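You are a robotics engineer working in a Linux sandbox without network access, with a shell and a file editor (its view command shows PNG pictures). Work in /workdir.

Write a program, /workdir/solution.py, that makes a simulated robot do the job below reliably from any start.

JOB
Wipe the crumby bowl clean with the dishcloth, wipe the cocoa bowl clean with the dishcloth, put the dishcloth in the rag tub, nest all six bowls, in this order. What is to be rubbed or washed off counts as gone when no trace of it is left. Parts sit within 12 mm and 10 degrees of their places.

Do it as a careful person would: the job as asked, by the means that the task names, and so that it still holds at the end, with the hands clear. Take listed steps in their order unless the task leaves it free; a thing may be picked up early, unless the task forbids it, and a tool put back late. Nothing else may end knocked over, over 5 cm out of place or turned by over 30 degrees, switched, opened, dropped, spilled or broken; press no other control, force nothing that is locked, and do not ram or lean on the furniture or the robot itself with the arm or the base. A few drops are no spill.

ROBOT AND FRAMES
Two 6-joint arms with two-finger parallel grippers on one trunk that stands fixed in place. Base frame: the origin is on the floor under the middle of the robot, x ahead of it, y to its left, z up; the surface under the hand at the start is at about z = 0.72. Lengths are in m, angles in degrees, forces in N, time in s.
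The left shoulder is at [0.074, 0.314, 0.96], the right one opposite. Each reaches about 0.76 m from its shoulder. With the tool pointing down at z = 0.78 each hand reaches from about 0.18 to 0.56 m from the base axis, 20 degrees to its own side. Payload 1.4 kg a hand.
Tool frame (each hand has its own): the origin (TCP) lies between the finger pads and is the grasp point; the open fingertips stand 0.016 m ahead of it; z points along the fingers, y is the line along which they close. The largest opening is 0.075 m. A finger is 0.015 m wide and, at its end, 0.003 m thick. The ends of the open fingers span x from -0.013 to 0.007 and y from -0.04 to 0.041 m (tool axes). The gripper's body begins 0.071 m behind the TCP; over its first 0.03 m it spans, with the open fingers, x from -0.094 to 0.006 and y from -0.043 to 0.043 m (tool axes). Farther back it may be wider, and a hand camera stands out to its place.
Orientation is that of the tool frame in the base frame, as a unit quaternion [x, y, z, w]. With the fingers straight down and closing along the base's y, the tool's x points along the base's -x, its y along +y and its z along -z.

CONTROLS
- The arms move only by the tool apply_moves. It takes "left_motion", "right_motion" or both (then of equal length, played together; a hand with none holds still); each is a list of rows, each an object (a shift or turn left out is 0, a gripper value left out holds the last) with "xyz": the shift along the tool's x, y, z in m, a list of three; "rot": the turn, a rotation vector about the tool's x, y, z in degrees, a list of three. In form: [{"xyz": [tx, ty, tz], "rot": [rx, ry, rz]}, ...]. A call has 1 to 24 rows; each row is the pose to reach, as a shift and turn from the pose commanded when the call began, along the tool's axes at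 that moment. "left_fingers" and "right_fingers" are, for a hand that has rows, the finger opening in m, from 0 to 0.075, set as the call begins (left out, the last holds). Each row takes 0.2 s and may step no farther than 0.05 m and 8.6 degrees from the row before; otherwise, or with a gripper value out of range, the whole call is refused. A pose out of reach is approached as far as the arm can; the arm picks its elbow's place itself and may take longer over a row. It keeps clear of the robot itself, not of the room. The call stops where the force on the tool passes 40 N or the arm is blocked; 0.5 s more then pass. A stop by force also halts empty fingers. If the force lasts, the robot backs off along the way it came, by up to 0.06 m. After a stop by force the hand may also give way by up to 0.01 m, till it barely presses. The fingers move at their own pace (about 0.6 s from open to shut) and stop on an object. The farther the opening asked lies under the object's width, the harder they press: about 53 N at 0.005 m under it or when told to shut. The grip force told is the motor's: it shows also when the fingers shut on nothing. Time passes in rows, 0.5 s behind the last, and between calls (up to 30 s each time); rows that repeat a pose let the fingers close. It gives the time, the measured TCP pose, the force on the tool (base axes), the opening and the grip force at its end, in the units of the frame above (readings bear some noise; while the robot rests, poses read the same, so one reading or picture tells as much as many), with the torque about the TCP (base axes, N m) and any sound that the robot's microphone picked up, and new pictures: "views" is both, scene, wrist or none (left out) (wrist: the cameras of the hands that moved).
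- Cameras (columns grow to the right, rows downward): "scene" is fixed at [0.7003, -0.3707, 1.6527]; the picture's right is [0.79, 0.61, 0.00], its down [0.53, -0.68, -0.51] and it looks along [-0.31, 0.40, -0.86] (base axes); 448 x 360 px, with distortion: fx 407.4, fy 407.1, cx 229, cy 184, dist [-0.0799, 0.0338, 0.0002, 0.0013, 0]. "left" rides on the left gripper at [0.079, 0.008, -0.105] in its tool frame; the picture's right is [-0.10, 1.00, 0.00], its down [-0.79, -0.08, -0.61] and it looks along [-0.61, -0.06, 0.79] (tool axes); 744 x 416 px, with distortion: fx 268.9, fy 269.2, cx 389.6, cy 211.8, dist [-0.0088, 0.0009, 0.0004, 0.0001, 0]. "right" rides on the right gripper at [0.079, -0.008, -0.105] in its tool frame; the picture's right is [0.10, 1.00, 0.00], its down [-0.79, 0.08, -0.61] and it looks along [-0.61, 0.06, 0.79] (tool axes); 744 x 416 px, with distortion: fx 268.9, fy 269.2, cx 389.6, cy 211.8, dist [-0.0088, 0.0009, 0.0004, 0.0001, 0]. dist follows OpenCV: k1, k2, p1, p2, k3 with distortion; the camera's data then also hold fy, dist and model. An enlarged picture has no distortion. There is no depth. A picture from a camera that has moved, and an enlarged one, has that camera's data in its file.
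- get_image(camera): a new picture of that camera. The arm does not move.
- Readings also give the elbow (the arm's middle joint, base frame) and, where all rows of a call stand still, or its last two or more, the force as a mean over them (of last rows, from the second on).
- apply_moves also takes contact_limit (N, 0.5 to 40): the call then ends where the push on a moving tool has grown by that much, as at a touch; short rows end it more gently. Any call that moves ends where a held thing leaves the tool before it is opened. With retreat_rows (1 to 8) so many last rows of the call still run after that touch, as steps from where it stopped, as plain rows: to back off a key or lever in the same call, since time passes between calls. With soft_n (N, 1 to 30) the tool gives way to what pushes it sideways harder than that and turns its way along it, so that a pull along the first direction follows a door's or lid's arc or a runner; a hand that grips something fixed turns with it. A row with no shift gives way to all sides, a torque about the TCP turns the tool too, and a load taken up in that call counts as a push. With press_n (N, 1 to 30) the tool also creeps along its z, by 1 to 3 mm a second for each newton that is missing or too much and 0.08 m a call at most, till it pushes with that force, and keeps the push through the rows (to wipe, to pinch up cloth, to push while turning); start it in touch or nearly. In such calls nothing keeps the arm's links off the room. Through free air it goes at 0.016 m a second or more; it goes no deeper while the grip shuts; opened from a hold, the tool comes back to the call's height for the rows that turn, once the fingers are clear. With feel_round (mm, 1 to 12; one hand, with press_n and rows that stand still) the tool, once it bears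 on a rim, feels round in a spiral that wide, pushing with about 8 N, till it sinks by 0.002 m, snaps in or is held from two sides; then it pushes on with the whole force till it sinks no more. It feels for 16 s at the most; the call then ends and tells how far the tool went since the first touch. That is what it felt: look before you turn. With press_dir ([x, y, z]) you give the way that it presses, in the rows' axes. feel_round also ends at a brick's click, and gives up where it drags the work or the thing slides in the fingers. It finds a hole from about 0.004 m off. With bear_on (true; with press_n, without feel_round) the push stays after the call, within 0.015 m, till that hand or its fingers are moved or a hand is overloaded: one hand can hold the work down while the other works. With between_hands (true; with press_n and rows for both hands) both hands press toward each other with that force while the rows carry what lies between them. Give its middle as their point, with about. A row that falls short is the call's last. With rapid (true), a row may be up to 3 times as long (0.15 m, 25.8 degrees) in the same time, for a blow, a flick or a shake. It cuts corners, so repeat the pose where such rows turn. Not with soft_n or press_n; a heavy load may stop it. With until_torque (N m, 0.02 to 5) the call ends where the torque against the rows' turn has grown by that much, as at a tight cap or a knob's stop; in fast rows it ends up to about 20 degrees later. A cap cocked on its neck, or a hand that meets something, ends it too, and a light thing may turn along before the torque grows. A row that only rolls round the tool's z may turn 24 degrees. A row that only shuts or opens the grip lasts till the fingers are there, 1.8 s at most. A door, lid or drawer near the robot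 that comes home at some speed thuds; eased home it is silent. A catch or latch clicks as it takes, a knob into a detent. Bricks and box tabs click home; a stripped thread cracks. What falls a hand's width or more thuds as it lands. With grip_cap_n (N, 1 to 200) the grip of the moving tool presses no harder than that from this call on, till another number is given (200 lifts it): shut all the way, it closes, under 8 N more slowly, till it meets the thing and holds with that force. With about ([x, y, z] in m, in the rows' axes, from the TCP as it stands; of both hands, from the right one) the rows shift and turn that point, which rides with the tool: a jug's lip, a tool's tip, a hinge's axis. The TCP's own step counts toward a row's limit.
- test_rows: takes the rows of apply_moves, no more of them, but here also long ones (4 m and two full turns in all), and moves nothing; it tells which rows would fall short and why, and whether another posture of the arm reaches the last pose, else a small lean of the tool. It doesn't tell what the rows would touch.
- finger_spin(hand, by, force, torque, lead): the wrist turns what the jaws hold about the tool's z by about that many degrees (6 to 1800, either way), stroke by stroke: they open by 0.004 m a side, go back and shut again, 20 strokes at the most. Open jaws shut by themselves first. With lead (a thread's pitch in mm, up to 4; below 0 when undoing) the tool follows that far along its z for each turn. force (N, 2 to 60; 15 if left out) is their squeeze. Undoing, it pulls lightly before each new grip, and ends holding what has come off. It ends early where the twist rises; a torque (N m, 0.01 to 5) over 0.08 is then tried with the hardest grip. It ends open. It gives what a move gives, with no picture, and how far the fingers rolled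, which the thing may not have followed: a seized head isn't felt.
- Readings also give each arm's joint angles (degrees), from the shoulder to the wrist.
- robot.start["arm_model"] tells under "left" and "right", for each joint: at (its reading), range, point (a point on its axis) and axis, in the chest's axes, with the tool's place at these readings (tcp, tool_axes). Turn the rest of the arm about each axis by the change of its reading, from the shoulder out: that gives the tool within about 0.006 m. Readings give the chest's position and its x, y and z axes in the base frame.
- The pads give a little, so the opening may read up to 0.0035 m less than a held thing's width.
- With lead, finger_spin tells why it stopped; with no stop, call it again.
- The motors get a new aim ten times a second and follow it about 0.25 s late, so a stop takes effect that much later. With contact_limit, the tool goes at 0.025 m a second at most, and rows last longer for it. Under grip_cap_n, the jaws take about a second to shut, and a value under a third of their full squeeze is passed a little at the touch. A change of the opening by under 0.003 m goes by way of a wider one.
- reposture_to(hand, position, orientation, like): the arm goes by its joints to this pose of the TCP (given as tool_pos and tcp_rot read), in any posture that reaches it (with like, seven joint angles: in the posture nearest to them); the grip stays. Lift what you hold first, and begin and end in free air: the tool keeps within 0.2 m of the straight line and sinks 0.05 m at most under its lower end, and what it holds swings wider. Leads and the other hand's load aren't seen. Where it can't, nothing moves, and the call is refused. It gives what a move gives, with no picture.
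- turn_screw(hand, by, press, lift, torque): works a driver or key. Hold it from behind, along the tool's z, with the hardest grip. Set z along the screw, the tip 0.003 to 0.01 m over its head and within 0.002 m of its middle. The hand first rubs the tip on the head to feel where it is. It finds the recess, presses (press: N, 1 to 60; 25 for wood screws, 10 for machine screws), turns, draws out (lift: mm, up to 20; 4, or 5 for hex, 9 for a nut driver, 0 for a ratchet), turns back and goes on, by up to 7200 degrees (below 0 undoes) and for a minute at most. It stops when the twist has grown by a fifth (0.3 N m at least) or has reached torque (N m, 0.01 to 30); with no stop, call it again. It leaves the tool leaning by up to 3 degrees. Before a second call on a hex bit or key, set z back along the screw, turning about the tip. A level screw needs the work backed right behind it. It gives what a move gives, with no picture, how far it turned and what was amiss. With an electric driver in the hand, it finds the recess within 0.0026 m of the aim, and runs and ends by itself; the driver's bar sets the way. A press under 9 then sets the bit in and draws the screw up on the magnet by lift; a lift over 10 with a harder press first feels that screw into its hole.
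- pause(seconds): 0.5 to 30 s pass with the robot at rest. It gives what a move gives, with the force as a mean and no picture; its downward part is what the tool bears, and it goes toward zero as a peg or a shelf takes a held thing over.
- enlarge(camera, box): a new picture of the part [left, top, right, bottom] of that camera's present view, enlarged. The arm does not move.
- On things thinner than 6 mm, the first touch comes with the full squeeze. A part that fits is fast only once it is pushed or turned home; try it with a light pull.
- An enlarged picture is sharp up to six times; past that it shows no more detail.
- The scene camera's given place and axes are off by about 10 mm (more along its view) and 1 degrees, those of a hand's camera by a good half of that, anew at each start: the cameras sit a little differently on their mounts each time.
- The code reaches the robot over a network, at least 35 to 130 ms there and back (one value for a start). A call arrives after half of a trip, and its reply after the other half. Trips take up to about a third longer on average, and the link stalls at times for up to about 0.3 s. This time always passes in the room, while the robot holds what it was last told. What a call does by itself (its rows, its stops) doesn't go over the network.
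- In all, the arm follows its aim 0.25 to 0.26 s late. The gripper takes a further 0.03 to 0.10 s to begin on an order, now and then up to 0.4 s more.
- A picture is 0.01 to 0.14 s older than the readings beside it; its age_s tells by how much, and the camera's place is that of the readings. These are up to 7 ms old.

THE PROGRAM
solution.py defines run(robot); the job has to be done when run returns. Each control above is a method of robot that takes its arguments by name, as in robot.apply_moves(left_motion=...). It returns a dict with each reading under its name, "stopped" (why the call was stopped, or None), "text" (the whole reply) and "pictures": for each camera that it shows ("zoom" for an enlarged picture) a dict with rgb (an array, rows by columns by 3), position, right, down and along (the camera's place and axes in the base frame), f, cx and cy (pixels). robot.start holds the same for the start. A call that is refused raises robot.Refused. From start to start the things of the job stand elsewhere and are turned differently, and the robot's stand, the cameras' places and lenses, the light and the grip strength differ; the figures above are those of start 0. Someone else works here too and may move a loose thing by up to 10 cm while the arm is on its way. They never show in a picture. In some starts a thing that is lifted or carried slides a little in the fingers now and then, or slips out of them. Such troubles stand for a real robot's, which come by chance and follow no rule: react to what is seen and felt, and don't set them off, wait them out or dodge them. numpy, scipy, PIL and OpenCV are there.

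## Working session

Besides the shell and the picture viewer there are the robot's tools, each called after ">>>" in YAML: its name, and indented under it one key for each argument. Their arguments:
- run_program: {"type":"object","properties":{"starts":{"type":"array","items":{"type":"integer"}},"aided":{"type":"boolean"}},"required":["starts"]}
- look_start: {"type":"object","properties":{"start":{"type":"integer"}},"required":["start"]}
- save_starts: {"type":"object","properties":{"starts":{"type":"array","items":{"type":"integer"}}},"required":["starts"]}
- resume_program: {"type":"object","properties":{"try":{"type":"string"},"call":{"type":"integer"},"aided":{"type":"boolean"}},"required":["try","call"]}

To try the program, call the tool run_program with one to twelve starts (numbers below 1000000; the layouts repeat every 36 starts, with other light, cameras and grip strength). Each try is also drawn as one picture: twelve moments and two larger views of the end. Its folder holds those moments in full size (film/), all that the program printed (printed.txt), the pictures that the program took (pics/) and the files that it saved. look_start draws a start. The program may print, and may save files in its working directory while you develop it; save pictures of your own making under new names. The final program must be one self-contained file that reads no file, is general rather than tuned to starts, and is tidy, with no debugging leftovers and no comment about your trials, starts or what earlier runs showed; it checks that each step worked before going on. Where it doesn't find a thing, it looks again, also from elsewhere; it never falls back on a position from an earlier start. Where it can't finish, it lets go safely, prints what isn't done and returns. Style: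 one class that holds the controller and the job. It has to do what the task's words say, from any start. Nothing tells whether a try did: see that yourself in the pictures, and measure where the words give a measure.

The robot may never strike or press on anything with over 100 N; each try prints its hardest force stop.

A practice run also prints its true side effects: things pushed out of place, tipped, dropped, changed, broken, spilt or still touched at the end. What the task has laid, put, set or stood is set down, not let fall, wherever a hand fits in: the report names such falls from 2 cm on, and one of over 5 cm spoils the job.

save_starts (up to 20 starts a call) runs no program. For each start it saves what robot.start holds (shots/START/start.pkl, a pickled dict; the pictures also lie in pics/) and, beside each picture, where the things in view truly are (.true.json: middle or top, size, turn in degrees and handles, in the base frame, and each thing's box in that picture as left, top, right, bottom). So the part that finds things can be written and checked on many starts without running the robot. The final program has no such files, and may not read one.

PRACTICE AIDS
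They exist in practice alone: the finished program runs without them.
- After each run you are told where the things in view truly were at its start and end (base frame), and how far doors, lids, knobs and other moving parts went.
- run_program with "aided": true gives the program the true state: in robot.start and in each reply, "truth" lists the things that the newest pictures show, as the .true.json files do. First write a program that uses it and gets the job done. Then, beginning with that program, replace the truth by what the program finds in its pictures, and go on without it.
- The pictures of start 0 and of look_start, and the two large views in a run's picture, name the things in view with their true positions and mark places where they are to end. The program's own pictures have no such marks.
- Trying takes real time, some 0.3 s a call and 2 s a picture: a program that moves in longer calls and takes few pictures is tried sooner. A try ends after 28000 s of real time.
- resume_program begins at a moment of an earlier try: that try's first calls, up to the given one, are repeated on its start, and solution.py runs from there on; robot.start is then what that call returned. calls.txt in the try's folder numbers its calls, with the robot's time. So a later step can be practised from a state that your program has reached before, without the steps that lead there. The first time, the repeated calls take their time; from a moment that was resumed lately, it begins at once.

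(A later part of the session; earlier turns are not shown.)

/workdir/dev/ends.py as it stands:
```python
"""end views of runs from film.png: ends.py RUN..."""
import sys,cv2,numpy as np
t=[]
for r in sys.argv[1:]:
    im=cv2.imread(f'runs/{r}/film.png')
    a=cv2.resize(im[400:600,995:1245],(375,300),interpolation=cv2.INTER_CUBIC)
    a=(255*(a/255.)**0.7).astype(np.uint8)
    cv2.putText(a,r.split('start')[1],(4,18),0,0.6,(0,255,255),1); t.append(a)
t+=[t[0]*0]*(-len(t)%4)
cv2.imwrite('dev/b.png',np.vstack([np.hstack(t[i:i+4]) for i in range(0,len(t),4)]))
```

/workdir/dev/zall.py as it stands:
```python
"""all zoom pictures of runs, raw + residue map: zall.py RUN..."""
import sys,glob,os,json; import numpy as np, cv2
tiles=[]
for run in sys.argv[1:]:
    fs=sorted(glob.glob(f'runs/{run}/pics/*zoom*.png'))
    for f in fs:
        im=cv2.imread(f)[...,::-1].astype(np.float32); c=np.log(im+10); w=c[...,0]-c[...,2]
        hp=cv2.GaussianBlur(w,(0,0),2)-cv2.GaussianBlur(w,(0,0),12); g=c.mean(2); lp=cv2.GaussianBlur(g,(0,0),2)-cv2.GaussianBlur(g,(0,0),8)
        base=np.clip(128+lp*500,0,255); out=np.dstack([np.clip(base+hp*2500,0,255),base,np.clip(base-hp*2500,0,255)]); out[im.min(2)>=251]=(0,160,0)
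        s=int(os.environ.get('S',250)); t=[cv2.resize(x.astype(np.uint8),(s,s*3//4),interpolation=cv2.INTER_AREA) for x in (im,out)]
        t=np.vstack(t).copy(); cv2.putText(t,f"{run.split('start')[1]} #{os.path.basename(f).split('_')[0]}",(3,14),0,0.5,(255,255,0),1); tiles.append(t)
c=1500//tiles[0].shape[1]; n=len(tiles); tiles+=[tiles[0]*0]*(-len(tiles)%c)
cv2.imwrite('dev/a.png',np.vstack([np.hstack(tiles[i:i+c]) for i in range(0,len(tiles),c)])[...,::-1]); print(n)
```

View /workdir/dev/b.png

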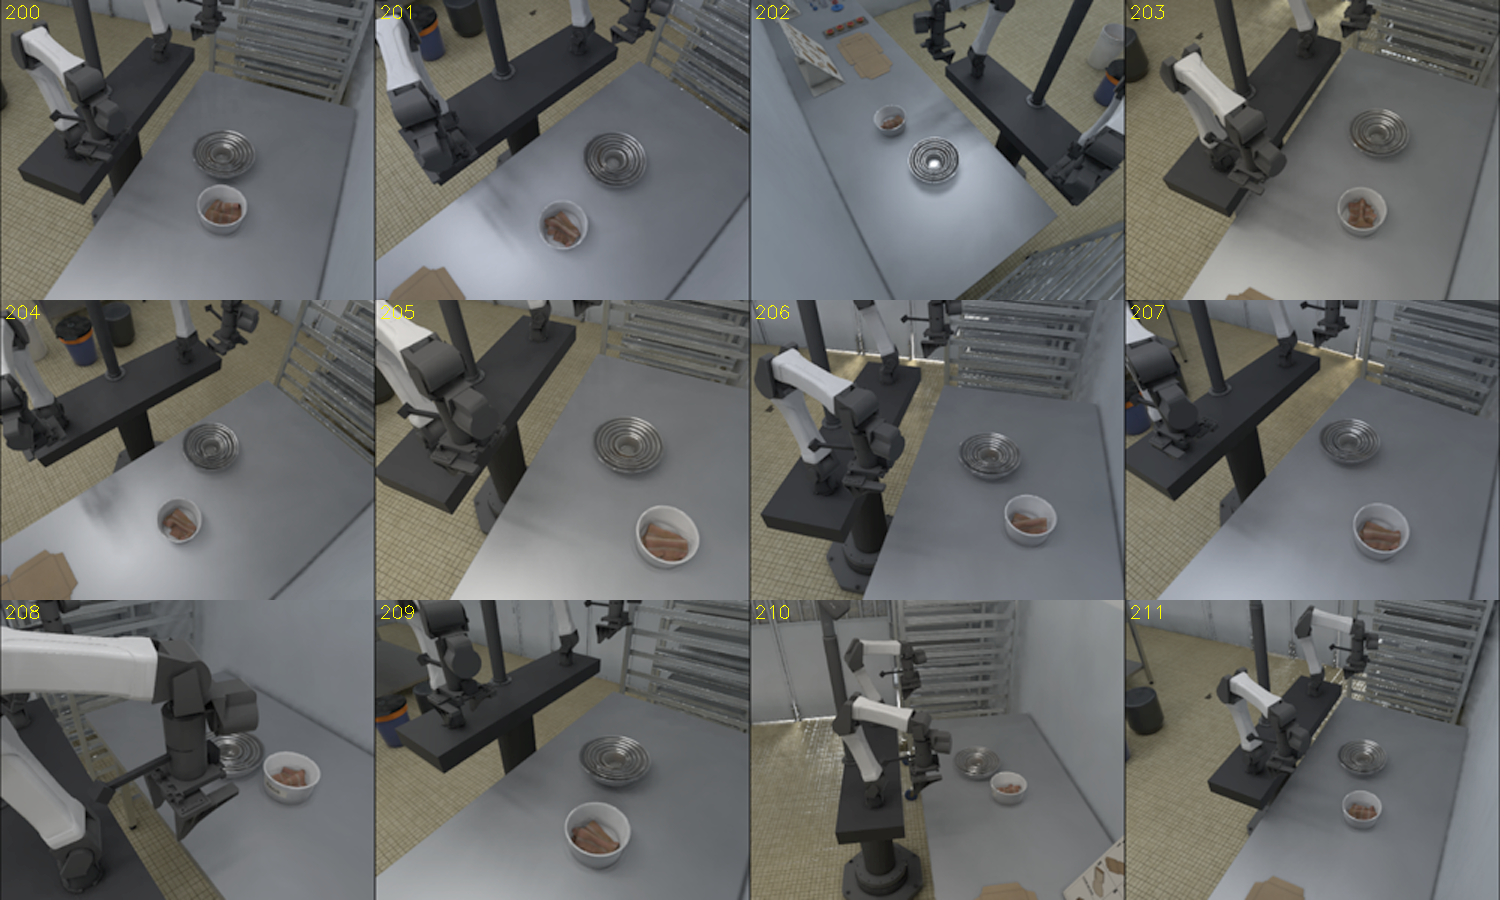

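>>> run_program:
  starts: [212,213,214,215,216,217,218,219,220,221,222,223]
  aided: false

```text
start 212: the program ran to its end; ended at 284 s after 210 calls; force stops 0; side effects: none; picture: runs/027_start212/film.png
truly, at the start (base frame, m): dishcloth middle [0.315, -0.398, 0.725]; crumby bowl middle [0.463, -0.01, 0.75], turned -90.0 degrees; cocoa bowl middle [0.332, -0.21, 0.747], turned -90.0 degrees; rag tub top [0.606, -0.314, 0.724], turned -55.0 degrees; prep bowl middle [0.318, 0.196, 0.745], turned -89.0 degrees; prep bowl middle [0.513, 0.196, 0.743], turned -86.0 degrees; prep bowl middle [0.351, 0.393, 0.74], turned 33.0 degrees; prep bowl middle [0.28, -0.041, 0.738], turned -88.0 degrees; rag tub middle [0.606, -0.314, 0.758], turned -55.0 degrees
truly, at the end (base frame, m): dishcloth middle [0.611, -0.311, 0.738]; crumby bowl middle [0.463, -0.011, 0.75], turned -90.0 degrees; cocoa bowl middle [0.464, -0.005, 0.749], turned -91.0 degrees; rag tub top [0.606, -0.314, 0.724], turned -55.0 degrees; prep bowl middle [0.461, -0.008, 0.749], turned -24.0 degrees; prep bowl middle [0.461, -0.01, 0.749], turned -81.0 degrees; prep bowl middle [0.464, -0.015, 0.749], turned -14.0 degrees; prep bowl middle [0.465, -0.01, 0.749], turned -104.0 degrees
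truly, parts that move: pastry box lid flap turns from 90 (shut) to 0 (open) degrees: 0 at the start, 0 to 0 on the way, 0 at the end; pastry box left lid wing turns from 90 (shut) to 0 (open) degrees: 0 at the start, 0 to 0 on the way, 0 at the end; pastry box lid turns from 90 (shut) to 0 (open) degrees: 0 at the start, 0 to 0 on the way, 0 at the end; pastry box right lid wing turns from 90 (shut) to 0 (open) degrees: 0 at the start, 0 to 0 on the way, 0 at the end
All steps are done.

start 213: the program ran to its end; ended at 281 s after 207 calls; force stops 0; side effects: none; picture: runs/027_start213/film.png
truly, at the start (base frame, m): dishcloth middle [0.365, -0.398, 0.725]; crumby bowl middle [0.513, -0.01, 0.75], turned -90.0 degrees; cocoa bowl middle [0.365, -0.217, 0.747], turned -89.0 degrees; rag tub top [0.636, -0.247, 0.724], turned -79.0 degrees; prep bowl middle [0.419, 0.222, 0.745], turned -71.0 degrees; prep bowl middle [0.709, 0.2, 0.743], turned -8.0 degrees; prep bowl middle [0.462, 0.398, 0.74], turned 178.0 degrees; prep bowl middle [0.32, -0.031, 0.738], turned -83.0 degrees; rag tub middle [0.636, -0.247, 0.758], turned -79.0 degrees
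truly, at the end (base frame, m): dishcloth middle [0.64, -0.245, 0.737]; crumby bowl middle [0.513, -0.016, 0.75], turned -90.0 degrees; cocoa bowl middle [0.511, -0.019, 0.749], turned -61.0 degrees; rag tub top [0.636, -0.247, 0.724], turned -79.0 degrees; prep bowl middle [0.508, -0.015, 0.749], turned -78.0 degrees; prep bowl middle [0.509, -0.016, 0.749], turned -14.0 degrees; prep bowl middle [0.512, -0.02, 0.749], turned 147.0 degrees; prep bowl middle [0.512, -0.014, 0.749], turned -78.0 degrees
truly, parts that move: pastry box lid flap turns from 90 (shut) to 0 (open) degrees: 0 at the start, 0 to 0 on the way, 0 at the end; pastry box left lid wing turns from 90 (shut) to 0 (open) degrees: 0 at the start, 0 to 0 on the way, 0 at the end; pastry box lid turns from 90 (shut) to 0 (open) degrees: 0 at the start, 0 to 0 on the way, 0 at the end; pastry box right lid wing turns from 90 (shut) to 0 (open) degrees: 0 at the start, 0 to 0 on the way, 0 at the end
All steps are done.

start 214: the program ran to its end; ended at 288 s after 204 calls; force stops 0; side effects: none; picture: runs/027_start214/film.png
truly, at the start (base frame, m): dishcloth middle [0.365, -0.398, 0.725]; crumby bowl middle [0.513, -0.01, 0.75], turned -90.0 degrees; cocoa bowl middle [0.382, -0.21, 0.747], turned -90.0 degrees; rag tub top [0.631, -0.296, 0.724], turned -83.0 degrees; prep bowl middle [0.358, 0.195, 0.745], turned -89.0 degrees; prep bowl middle [0.616, 0.206, 0.743], turned -84.0 degrees; prep bowl middle [0.385, 0.368, 0.74], turned -164.0 degrees; prep bowl middle [0.329, 0.014, 0.738], turned -55.0 degrees; rag tub middle [0.631, -0.296, 0.758], turned -83.0 degrees
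truly, at the end (base frame, m): dishcloth middle [0.631, -0.298, 0.738]; crumby bowl middle [0.512, -0.01, 0.75], turned -89.0 degrees; cocoa bowl middle [0.513, -0.004, 0.749], turned -96.0 degrees; rag tub top [0.631, -0.296, 0.724], turned -83.0 degrees; prep bowl middle [0.511, -0.007, 0.749], turned -84.0 degrees; prep bowl middle [0.51, -0.012, 0.749], turned -88.0 degrees; prep bowl middle [0.514, -0.011, 0.749], turned 157.0 degrees; prep bowl middle [0.513, -0.007, 0.749], turned -55.0 degrees
truly, parts that move: pastry box lid flap turns from 90 (shut) to 0 (open) degrees: 0 at the start, 0 to 0 on the way, 0 at the end; pastry box left lid wing turns from 90 (shut) to 0 (open) degrees: 0 at the start, 0 to 0 on the way, 0 at the end; pastry box lid turns from 90 (shut) to 0 (open) degrees: 0 at the start, 0 to 0 on the way, 0 at the end; pastry box right lid wing turns from 90 (shut) to 0 (open) degrees: 0 at the start, 0 to 0 on the way, 0 at the end
All steps are done.

start 215: the program ran to its end; ended at 321 s after 247 calls; force stops 0; side effects: none; picture: runs/027_start215/film.png
truly, at the start (base frame, m): dishcloth middle [0.415, -0.298, 0.725]; crumby bowl middle [0.563, 0.09, 0.75], turned -90.0 degrees; cocoa bowl middle [0.417, -0.124, 0.747], turned -94.0 degrees; rag tub top [0.618, -0.16, 0.724], turned -90.0 degrees; prep bowl middle [0.416, 0.31, 0.745], turned -89.0 degrees; prep bowl middle [0.625, 0.387, 0.743], turned -113.0 degrees; prep bowl middle [0.418, 0.52, 0.74], turned -150.0 degrees; prep bowl middle [0.371, 0.092, 0.738], turned -110.0 degrees; rag tub middle [0.618, -0.16, 0.758], turned -90.0 degrees
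truly, at the end (base frame, m): dishcloth middle [0.62, -0.162, 0.736]; crumby bowl middle [0.482, 0.086, 0.75], turned -92.0 degrees; cocoa bowl middle [0.485, 0.087, 0.749], turned -95.0 degrees; rag tub top [0.618, -0.16, 0.724], turned -90.0 degrees; prep bowl middle [0.484, 0.085, 0.749], turned -86.0 degrees; prep bowl middle [0.486, 0.086, 0.749], turned -106.0 degrees; prep bowl middle [0.489, 0.088, 0.749], turned 150.0 degrees; prep bowl middle [0.485, 0.088, 0.749], turned -83.0 degrees
truly, parts that move: pastry box lid flap turns from 90 (shut) to 0 (open) degrees: 0 at the start, 0 to 0 on the way, 0 at the end; pastry box left lid wing turns from 90 (shut) to 0 (open) degrees: 0 at the start, 0 to 0 on the way, 0 at the end; pastry box lid turns from 90 (shut) to 0 (open) degrees: 0 at the start, 0 to 0 on the way, 0 at the end; pastry box right lid wing turns from 90 (shut) to 0 (open) degrees: 0 at the start, 0 to 0 on the way, 0 at the end
All steps are done.

start 216: the program ran to its end; ended at 259 s after 193 calls; force stops 0; side effects: none; picture: runs/027_start216/film.png
truly, at the start (base frame, m): dishcloth middle [0.315, -0.248, 0.725]; crumby bowl middle [0.463, 0.14, 0.75], turned -90.0 degrees; cocoa bowl middle [0.32, -0.067, 0.747], turned -93.0 degrees; rag tub top [0.597, -0.177, 0.724], turned -101.0 degrees; prep bowl middle [0.33, 0.384, 0.745], turned -85.0 degrees; prep bowl middle [0.529, 0.393, 0.743], turned -55.0 degrees; prep bowl middle [0.281, 0.559, 0.74], turned 157.0 degrees; prep bowl middle [0.293, 0.167, 0.738], turned -86.0 degrees; rag tub middle [0.597, -0.177, 0.758], turned -101.0 degrees
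truly, at the end (base frame, m): dishcloth middle [0.598, -0.179, 0.736]; crumby bowl middle [0.47, 0.141, 0.75], turned -80.0 degrees; cocoa bowl middle [0.472, 0.145, 0.749], turned -108.0 degrees; rag tub top [0.597, -0.177, 0.724], turned -101.0 degrees; prep bowl middle [0.468, 0.144, 0.749], turned -101.0 degrees; prep bowl middle [0.468, 0.143, 0.749], turned -48.0 degrees; prep bowl middle [0.47, 0.144, 0.749], turned 103.0 degrees; prep bowl middle [0.471, 0.14, 0.749], turned -78.0 degrees; pastry box lid flap middle [0.42, -0.541, 0.721], turned to 0.0 degrees (shut 90.0, open 0.0); pastry box left lid wing middle [0.329, -0.634, 0.721], turned to 0.0 degrees (shut 90.0, open 0.0); pastry box lid middle [0.42, -0.636, 0.721], turned to 0.0 degrees (shut 90.0, open 0.0)
truly, parts that move: pastry box lid flap turns from 90 (shut) to 0 (open) degrees: 0 at the start, 0 to 0 on the way, 0 at the end; pastry box lid turns from 90 (shut) to 0 (open) degrees: 0 at the start, 0 to 0 on the way, 0 at the end; pastry box left lid wing turns from 90 (shut) to 0 (open) degrees: 0 at the start, 0 to 0 on the way, 0 at the end; pastry box right lid wing turns from 90 (shut) to 0 (open) degrees: 0 at the start, 0 to 0 on the way, 0 at the end
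All steps are done.

start 217: the program ran to its end; ended at 315 s after 227 calls; force stops 0; side effects: none; picture: runs/027_start217/film.png
truly, at the start (base frame, m): dishcloth middle [0.415, -0.398, 0.725]; crumby bowl middle [0.563, -0.01, 0.75], turned -90.0 degrees; cocoa bowl middle [0.423, -0.229, 0.747], turned -86.0 degrees; rag tub top [0.745, -0.249, 0.724], turned -127.0 degrees; prep bowl middle [0.398, 0.196, 0.745], turned -93.0 degrees; prep bowl middle [0.603, 0.244, 0.743], turned 166.0 degrees; prep bowl middle [0.388, 0.411, 0.74], turned 35.0 degrees; prep bowl middle [0.367, -0.025, 0.738], turned -70.0 degrees; empty tray trolley middle [0.6, 0.82, 0.937], turned 0.0 degrees
truly, at the end (base frame, m): dishcloth middle [0.749, -0.245, 0.735]; crumby bowl middle [0.556, -0.032, 0.75], turned -56.0 degrees; cocoa bowl middle [0.558, -0.027, 0.749], turned -86.0 degrees; rag tub top [0.745, -0.249, 0.724], turned -127.0 degrees; prep bowl middle [0.555, -0.03, 0.749], turned -108.0 degrees; prep bowl middle [0.556, -0.034, 0.749], turned 171.0 degrees; prep bowl middle [0.554, -0.032, 0.749], turned -2.0 degrees; prep bowl middle [0.553, -0.028, 0.749], turned -95.0 degrees
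truly, parts that move: pastry box lid flap turns from 90 (shut) to 0 (open) degrees: 0 at the start, 0 to 0 on the way, 0 at the end; pastry box left lid wing turns from 90 (shut) to 0 (open) degrees: 0 at the start, 0 to 0 on the way, 0 at the end; pastry box lid turns from 90 (shut) to 0 (open) degrees: 0 at the start, 0 to 0 on the way, 0 at the end; pastry box right lid wing turns from 90 (shut) to 0 (open) degrees: 0 at the start, 0 to 0 on the way, 0 at the end
All steps are done.

start 218: the program ran to its end; ended at 318 s after 228 calls; force stops 1, the hardest at 40 N; side effects: none; picture: runs/027_start218/film.png
truly, at the start (base frame, m): dishcloth middle [0.415, -0.398, 0.725]; crumby bowl middle [0.563, -0.01, 0.75], turned -90.0 degrees; cocoa bowl middle [0.421, -0.231, 0.747], turned -93.0 degrees; rag tub top [0.736, -0.295, 0.724], turned -72.0 degrees; prep bowl middle [0.445, 0.186, 0.745], turned -93.0 degrees; prep bowl middle [0.8, 0.214, 0.743], turned -128.0 degrees; prep bowl middle [0.442, 0.38, 0.74], turned -35.0 degrees; prep bowl middle [0.379, 0.024, 0.738], turned -81.0 degrees
truly, at the end (base frame, m): dishcloth middle [0.728, -0.304, 0.737]; crumby bowl middle [0.573, -0.029, 0.75], turned -45.0 degrees; cocoa bowl middle [0.572, -0.029, 0.749], turned -61.0 degrees; rag tub top [0.731, -0.298, 0.724], turned -71.0 degrees; prep bowl middle [0.571, -0.029, 0.749], turned -95.0 degrees; prep bowl middle [0.567, -0.026, 0.749], turned -128.0 degrees; prep bowl middle [0.573, -0.027, 0.749], turned -101.0 degrees; prep bowl middle [0.574, -0.025, 0.749], turned -92.0 degrees
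truly, parts that move: pastry box lid flap turns from 90 (shut) to 0 (open) degrees: 0 at the start, 0 to 0 on the way, 0 at the end; pastry box left lid wing turns from 90 (shut) to 0 (open) degrees: 0 at the start, 0 to 0 on the way, 0 at the end; pastry box lid turns from 90 (shut) to 0 (open) degrees: 0 at the start, 0 to 0 on the way, 0 at the end; pastry box right lid wing turns from 90 (shut) to 0 (open) degrees: 0 at the start, 0 to 0 on the way, 0 at the end
All steps are done.

start 219: the program ran to its end; ended at 283 s after 204 calls; force stops 0; side effects: none; picture: runs/027_start219/film.png
truly, at the start (base frame, m): dishcloth middle [0.365, -0.398, 0.725]; crumby bowl middle [0.513, -0.01, 0.75], turned -90.0 degrees; cocoa bowl middle [0.367, -0.231, 0.747], turned -87.0 degrees; rag tub top [0.645, -0.308, 0.724], turned -117.0 degrees; prep bowl middle [0.38, 0.186, 0.745], turned -91.0 degrees; prep bowl middle [0.56, 0.25, 0.743], turned 97.0 degrees; prep bowl middle [0.35, 0.376, 0.74], turned -39.0 degrees; prep bowl middle [0.337, 0.002, 0.738], turned -89.0 degrees; rag tub middle [0.645, -0.308, 0.758], turned -117.0 degrees
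truly, at the end (base frame, m): dishcloth middle [0.647, -0.305, 0.735]; crumby bowl middle [0.529, -0.029, 0.75], turned -73.0 degrees; cocoa bowl middle [0.533, -0.027, 0.749], turned -92.0 degrees; rag tub top [0.645, -0.308, 0.724], turned -117.0 degrees; prep bowl middle [0.529, -0.03, 0.749], turned -128.0 degrees; prep bowl middle [0.53, -0.03, 0.749], turned 60.0 degrees; prep bowl middle [0.529, -0.033, 0.749], turned -117.0 degrees; prep bowl middle [0.53, -0.028, 0.749], turned -89.0 degrees
truly, parts that move: pastry box lid flap turns from 90 (shut) to 0 (open) degrees: 0 at the start, 0 to 0 on the way, 0 at the end; pastry box lid turns from 90 (shut) to 0 (open) degrees: 0 at the start, 0 to 0 on the way, 0 at the end; pastry box left lid wing turns from 90 (shut) to 0 (open) degrees: 0 at the start, 0 to 0 on the way, 0 at the end; pastry box right lid wing turns from 90 (shut) to 0 (open) degrees: 0 at the start, 0 to 0 on the way, 0 at the end
All steps are done.

start 220: the program ran to its end; ended at 321 s after 227 calls; force stops 0; side effects: none; picture: runs/027_start220/film.png
truly, at the start (base frame, m): dishcloth middle [0.365, -0.298, 0.725]; crumby bowl middle [0.513, 0.09, 0.75], turned -90.0 degrees; cocoa bowl middle [0.37, -0.112, 0.747], turned -90.0 degrees; rag tub top [0.612, -0.201, 0.724], turned -82.0 degrees; prep bowl middle [0.37, 0.28, 0.745], turned -90.0 degrees; prep bowl middle [0.69, 0.321, 0.743], turned 24.0 degrees; prep bowl middle [0.343, 0.469, 0.74], turned -154.0 degrees; prep bowl middle [0.329, 0.049, 0.738], turned -98.0 degrees; rag tub middle [0.612, -0.201, 0.758], turned -82.0 degrees
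truly, at the end (base frame, m): dishcloth middle [0.617, -0.196, 0.736]; crumby bowl middle [0.524, 0.067, 0.75], turned -68.0 degrees; cocoa bowl middle [0.528, 0.071, 0.749], turned -95.0 degrees; rag tub top [0.612, -0.201, 0.724], turned -82.0 degrees; prep bowl middle [0.525, 0.067, 0.749], turned -91.0 degrees; prep bowl middle [0.52, 0.064, 0.749], turned 23.0 degrees; prep bowl middle [0.522, 0.068, 0.749], turned 162.0 degrees; prep bowl middle [0.522, 0.065, 0.749], turned -97.0 degrees; pastry box lid flap middle [0.47, -0.591, 0.721], turned to 0.0 degrees (shut 90.0, open 0.0); pastry box left lid wing middle [0.379, -0.684, 0.721], turned to 0.0 degrees (shut 90.0, open 0.0)
truly, parts that move: pastry box lid flap turns from 90 (shut) to 0 (open) degrees: 0 at the start, 0 to 0 on the way, 0 at the end; pastry box left lid wing turns from 90 (shut) to 0 (open) degrees: 0 at the start, 0 to 0 on the way, 0 at the end; pastry box lid turns from 90 (shut) to 0 (open) degrees: 0 at the start, 0 to 0 on the way, 0 at the end; pastry box right lid wing turns from 90 (shut) to 0 (open) degrees: 0 at the start, 0 to 0 on the way, 0 at the end
All steps are done.

start 221: the program ran to its end; ended at 256 s after 201 calls; force stops 0; side effects: none; picture: runs/027_start221/film.png
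truly, at the start (base frame, m): dishcloth middle [0.315, -0.298, 0.725]; crumby bowl middle [0.463, 0.09, 0.75], turned -90.0 degrees; cocoa bowl middle [0.332, -0.11, 0.747], turned -90.0 degrees; rag tub top [0.532, -0.199, 0.724], turned -105.0 degrees; prep bowl middle [0.318, 0.326, 0.745], turned -74.0 degrees; prep bowl middle [0.515, 0.347, 0.743], turned 177.0 degrees; prep bowl middle [0.37, 0.507, 0.74], turned -101.0 degrees; prep bowl middle [0.294, 0.092, 0.738], turned -90.0 degrees; rag tub middle [0.532, -0.199, 0.758], turned -105.0 degrees
truly, at the end (base frame, m): dishcloth middle [0.533, -0.201, 0.737]; crumby bowl middle [0.462, 0.088, 0.75], turned -90.0 degrees; cocoa bowl middle [0.464, 0.091, 0.749], turned -91.0 degrees; rag tub top [0.532, -0.199, 0.724], turned -105.0 degrees; prep bowl middle [0.461, 0.092, 0.749], turned -101.0 degrees; prep bowl middle [0.461, 0.089, 0.749], turned 180.0 degrees; prep bowl middle [0.466, 0.088, 0.749], turned -132.0 degrees; prep bowl middle [0.466, 0.083, 0.749], turned -90.0 degrees; pastry box lid flap middle [0.42, -0.591, 0.721], turned to 0.0 degrees (shut 90.0, open 0.0); rag tub middle [0.532, -0.199, 0.758], turned -105.0 degrees; pastry box left lid wing middle [0.329, -0.684, 0.721], turned to 0.0 degrees (shut 90.0, open 0.0)
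truly, parts that move: pastry box lid flap turns from 90 (shut) to 0 (open) degrees: 0 at the start, 0 to 0 on the way, 0 at the end; pastry box lid turns from 90 (shut) to 0 (open) degrees: 0 at the start, 0 to 0 on the way, 0 at the end; pastry box right lid wing turns from 90 (shut) to 0 (open) degrees: 0 at the start, 0 to 0 on the way, 0 at the end; pastry box left lid wing turns from 90 (shut) to 0 (open) degrees: 0 at the start, 0 to 0 on the way, 0 at the end
All steps are done.

start 222: the program ran to its end; ended at 312 s after 229 calls; force stops 0; side effects: none; picture: runs/027_start222/film.png
truly, at the start (base frame, m): dishcloth middle [0.365, -0.348, 0.725]; crumby bowl middle [0.513, 0.04, 0.75], turned -90.0 degrees; cocoa bowl middle [0.372, -0.183, 0.747], turned -85.0 degrees; rag tub top [0.65, -0.193, 0.724], turned -102.0 degrees; prep bowl middle [0.382, 0.239, 0.745], turned -87.0 degrees; prep bowl middle [0.651, 0.276, 0.743], turned 54.0 degrees; prep bowl middle [0.329, 0.443, 0.74], turned -16.0 degrees; prep bowl middle [0.318, -0.008, 0.738], turned -94.0 degrees; rag tub middle [0.65, -0.193, 0.758], turned -102.0 degrees
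truly, at the end (base frame, m): dishcloth middle [0.648, -0.189, 0.735]; crumby bowl middle [0.521, 0.004, 0.75], turned -85.0 degrees; cocoa bowl middle [0.522, 0.007, 0.749], turned -89.0 degrees; rag tub top [0.65, -0.193, 0.724], turned -102.0 degrees; prep bowl middle [0.518, 0.009, 0.749], turned -105.0 degrees; prep bowl middle [0.52, 0.007, 0.749], turned 63.0 degrees; prep bowl middle [0.517, 0.01, 0.749], turned -89.0 degrees; prep bowl middle [0.513, 0.008, 0.749], turned -73.0 degrees
truly, parts that move: pastry box lid flap turns from 90 (shut) to 0 (open) degrees: 0 at the start, 0 to 0 on the way, 0 at the end; pastry box left lid wing turns from 90 (shut) to 0 (open) degrees: 0 at the start, 0 to 0 on the way, 0 at the end; pastry box lid turns from 90 (shut) to 0 (open) degrees: 0 at the start, 0 to 0 on the way, 0 at the end; pastry box right lid wing turns from 90 (shut) to 0 (open) degrees: 0 at the start, 0 to 0 on the way, 0 at the end
All steps are done.

start 223: the program ran to its end; ended at 383 s after 291 calls; force stops 0; side effects: none; picture: runs/027_start223/film.png
truly, at the start (base frame, m): dishcloth middle [0.415, -0.248, 0.725]; crumby bowl middle [0.563, 0.14, 0.75], turned -90.0 degrees; cocoa bowl middle [0.415, -0.072, 0.747], turned -90.0 degrees; rag tub top [0.683, -0.105, 0.724], turned -103.0 degrees; prep bowl middle [0.398, 0.334, 0.745], turned -90.0 degrees; prep bowl middle [0.663, 0.432, 0.743], turned 167.0 degrees; prep bowl middle [0.476, 0.531, 0.74], turned 166.0 degrees; prep bowl middle [0.38, 0.087, 0.738], turned -92.0 degrees
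truly, at the end (base frame, m): dishcloth middle [0.692, -0.107, 0.74]; crumby bowl middle [0.446, 0.149, 0.75], turned -26.0 degrees; cocoa bowl middle [0.449, 0.151, 0.749], turned -83.0 degrees; rag tub top [0.683, -0.105, 0.724], turned -103.0 degrees; prep bowl middle [0.451, 0.149, 0.749], turned -106.0 degrees; prep bowl middle [0.447, 0.15, 0.749], turned 157.0 degrees; prep bowl middle [0.452, 0.151, 0.749], turned 156.0 degrees; prep bowl middle [0.45, 0.152, 0.749], turned -65.0 degrees; pastry box left lid wing middle [0.429, -0.634, 0.721], turned to 0.0 degrees (shut 90.0, open 0.0); pastry box lid flap middle [0.52, -0.541, 0.721], turned to 0.0 degrees (shut 90.0, open 0.0)
truly, parts that move: pastry box lid flap turns from 90 (shut) to 0 (open) degrees: 0 at the start, 0 to 0 on the way, 0 at the end; pastry box left lid wing turns from 90 (shut) to 0 (open) degrees: 0 at the start, 0 to 0 on the way, 0 at the end; pastry box lid turns from 90 (shut) to 0 (open) degrees: 0 at the start, 0 to 0 on the way, 0 at the end; pastry box right lid wing turns from 90 (shut) to 0 (open) degrees: 0 at the start, 0 to 0 on the way, 0 at the end
All steps are done.
```

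```bash
cd /workdir; S=185 OMP_NUM_THREADS=1 python dev/zall.py $(ls runs | grep ^027_) | tail -5; python dev/ends.py $(ls runs | grep ^027_); for d in runs/027_*; do echo $d; grep -v -E "^[0-9]+ [0-9.]+ s (apply_moves|get_image|enlarge)$" $d/calls.txt | cut -c1-200; done
```

```text
33
runs/027_start212
runs/027_start213
runs/027_start214
runs/027_start215
runs/027_start216
runs/027_start217
runs/027_start218
runs/027_start219
runs/027_start220
runs/027_start221
runs/027_start222
runs/027_start223
```

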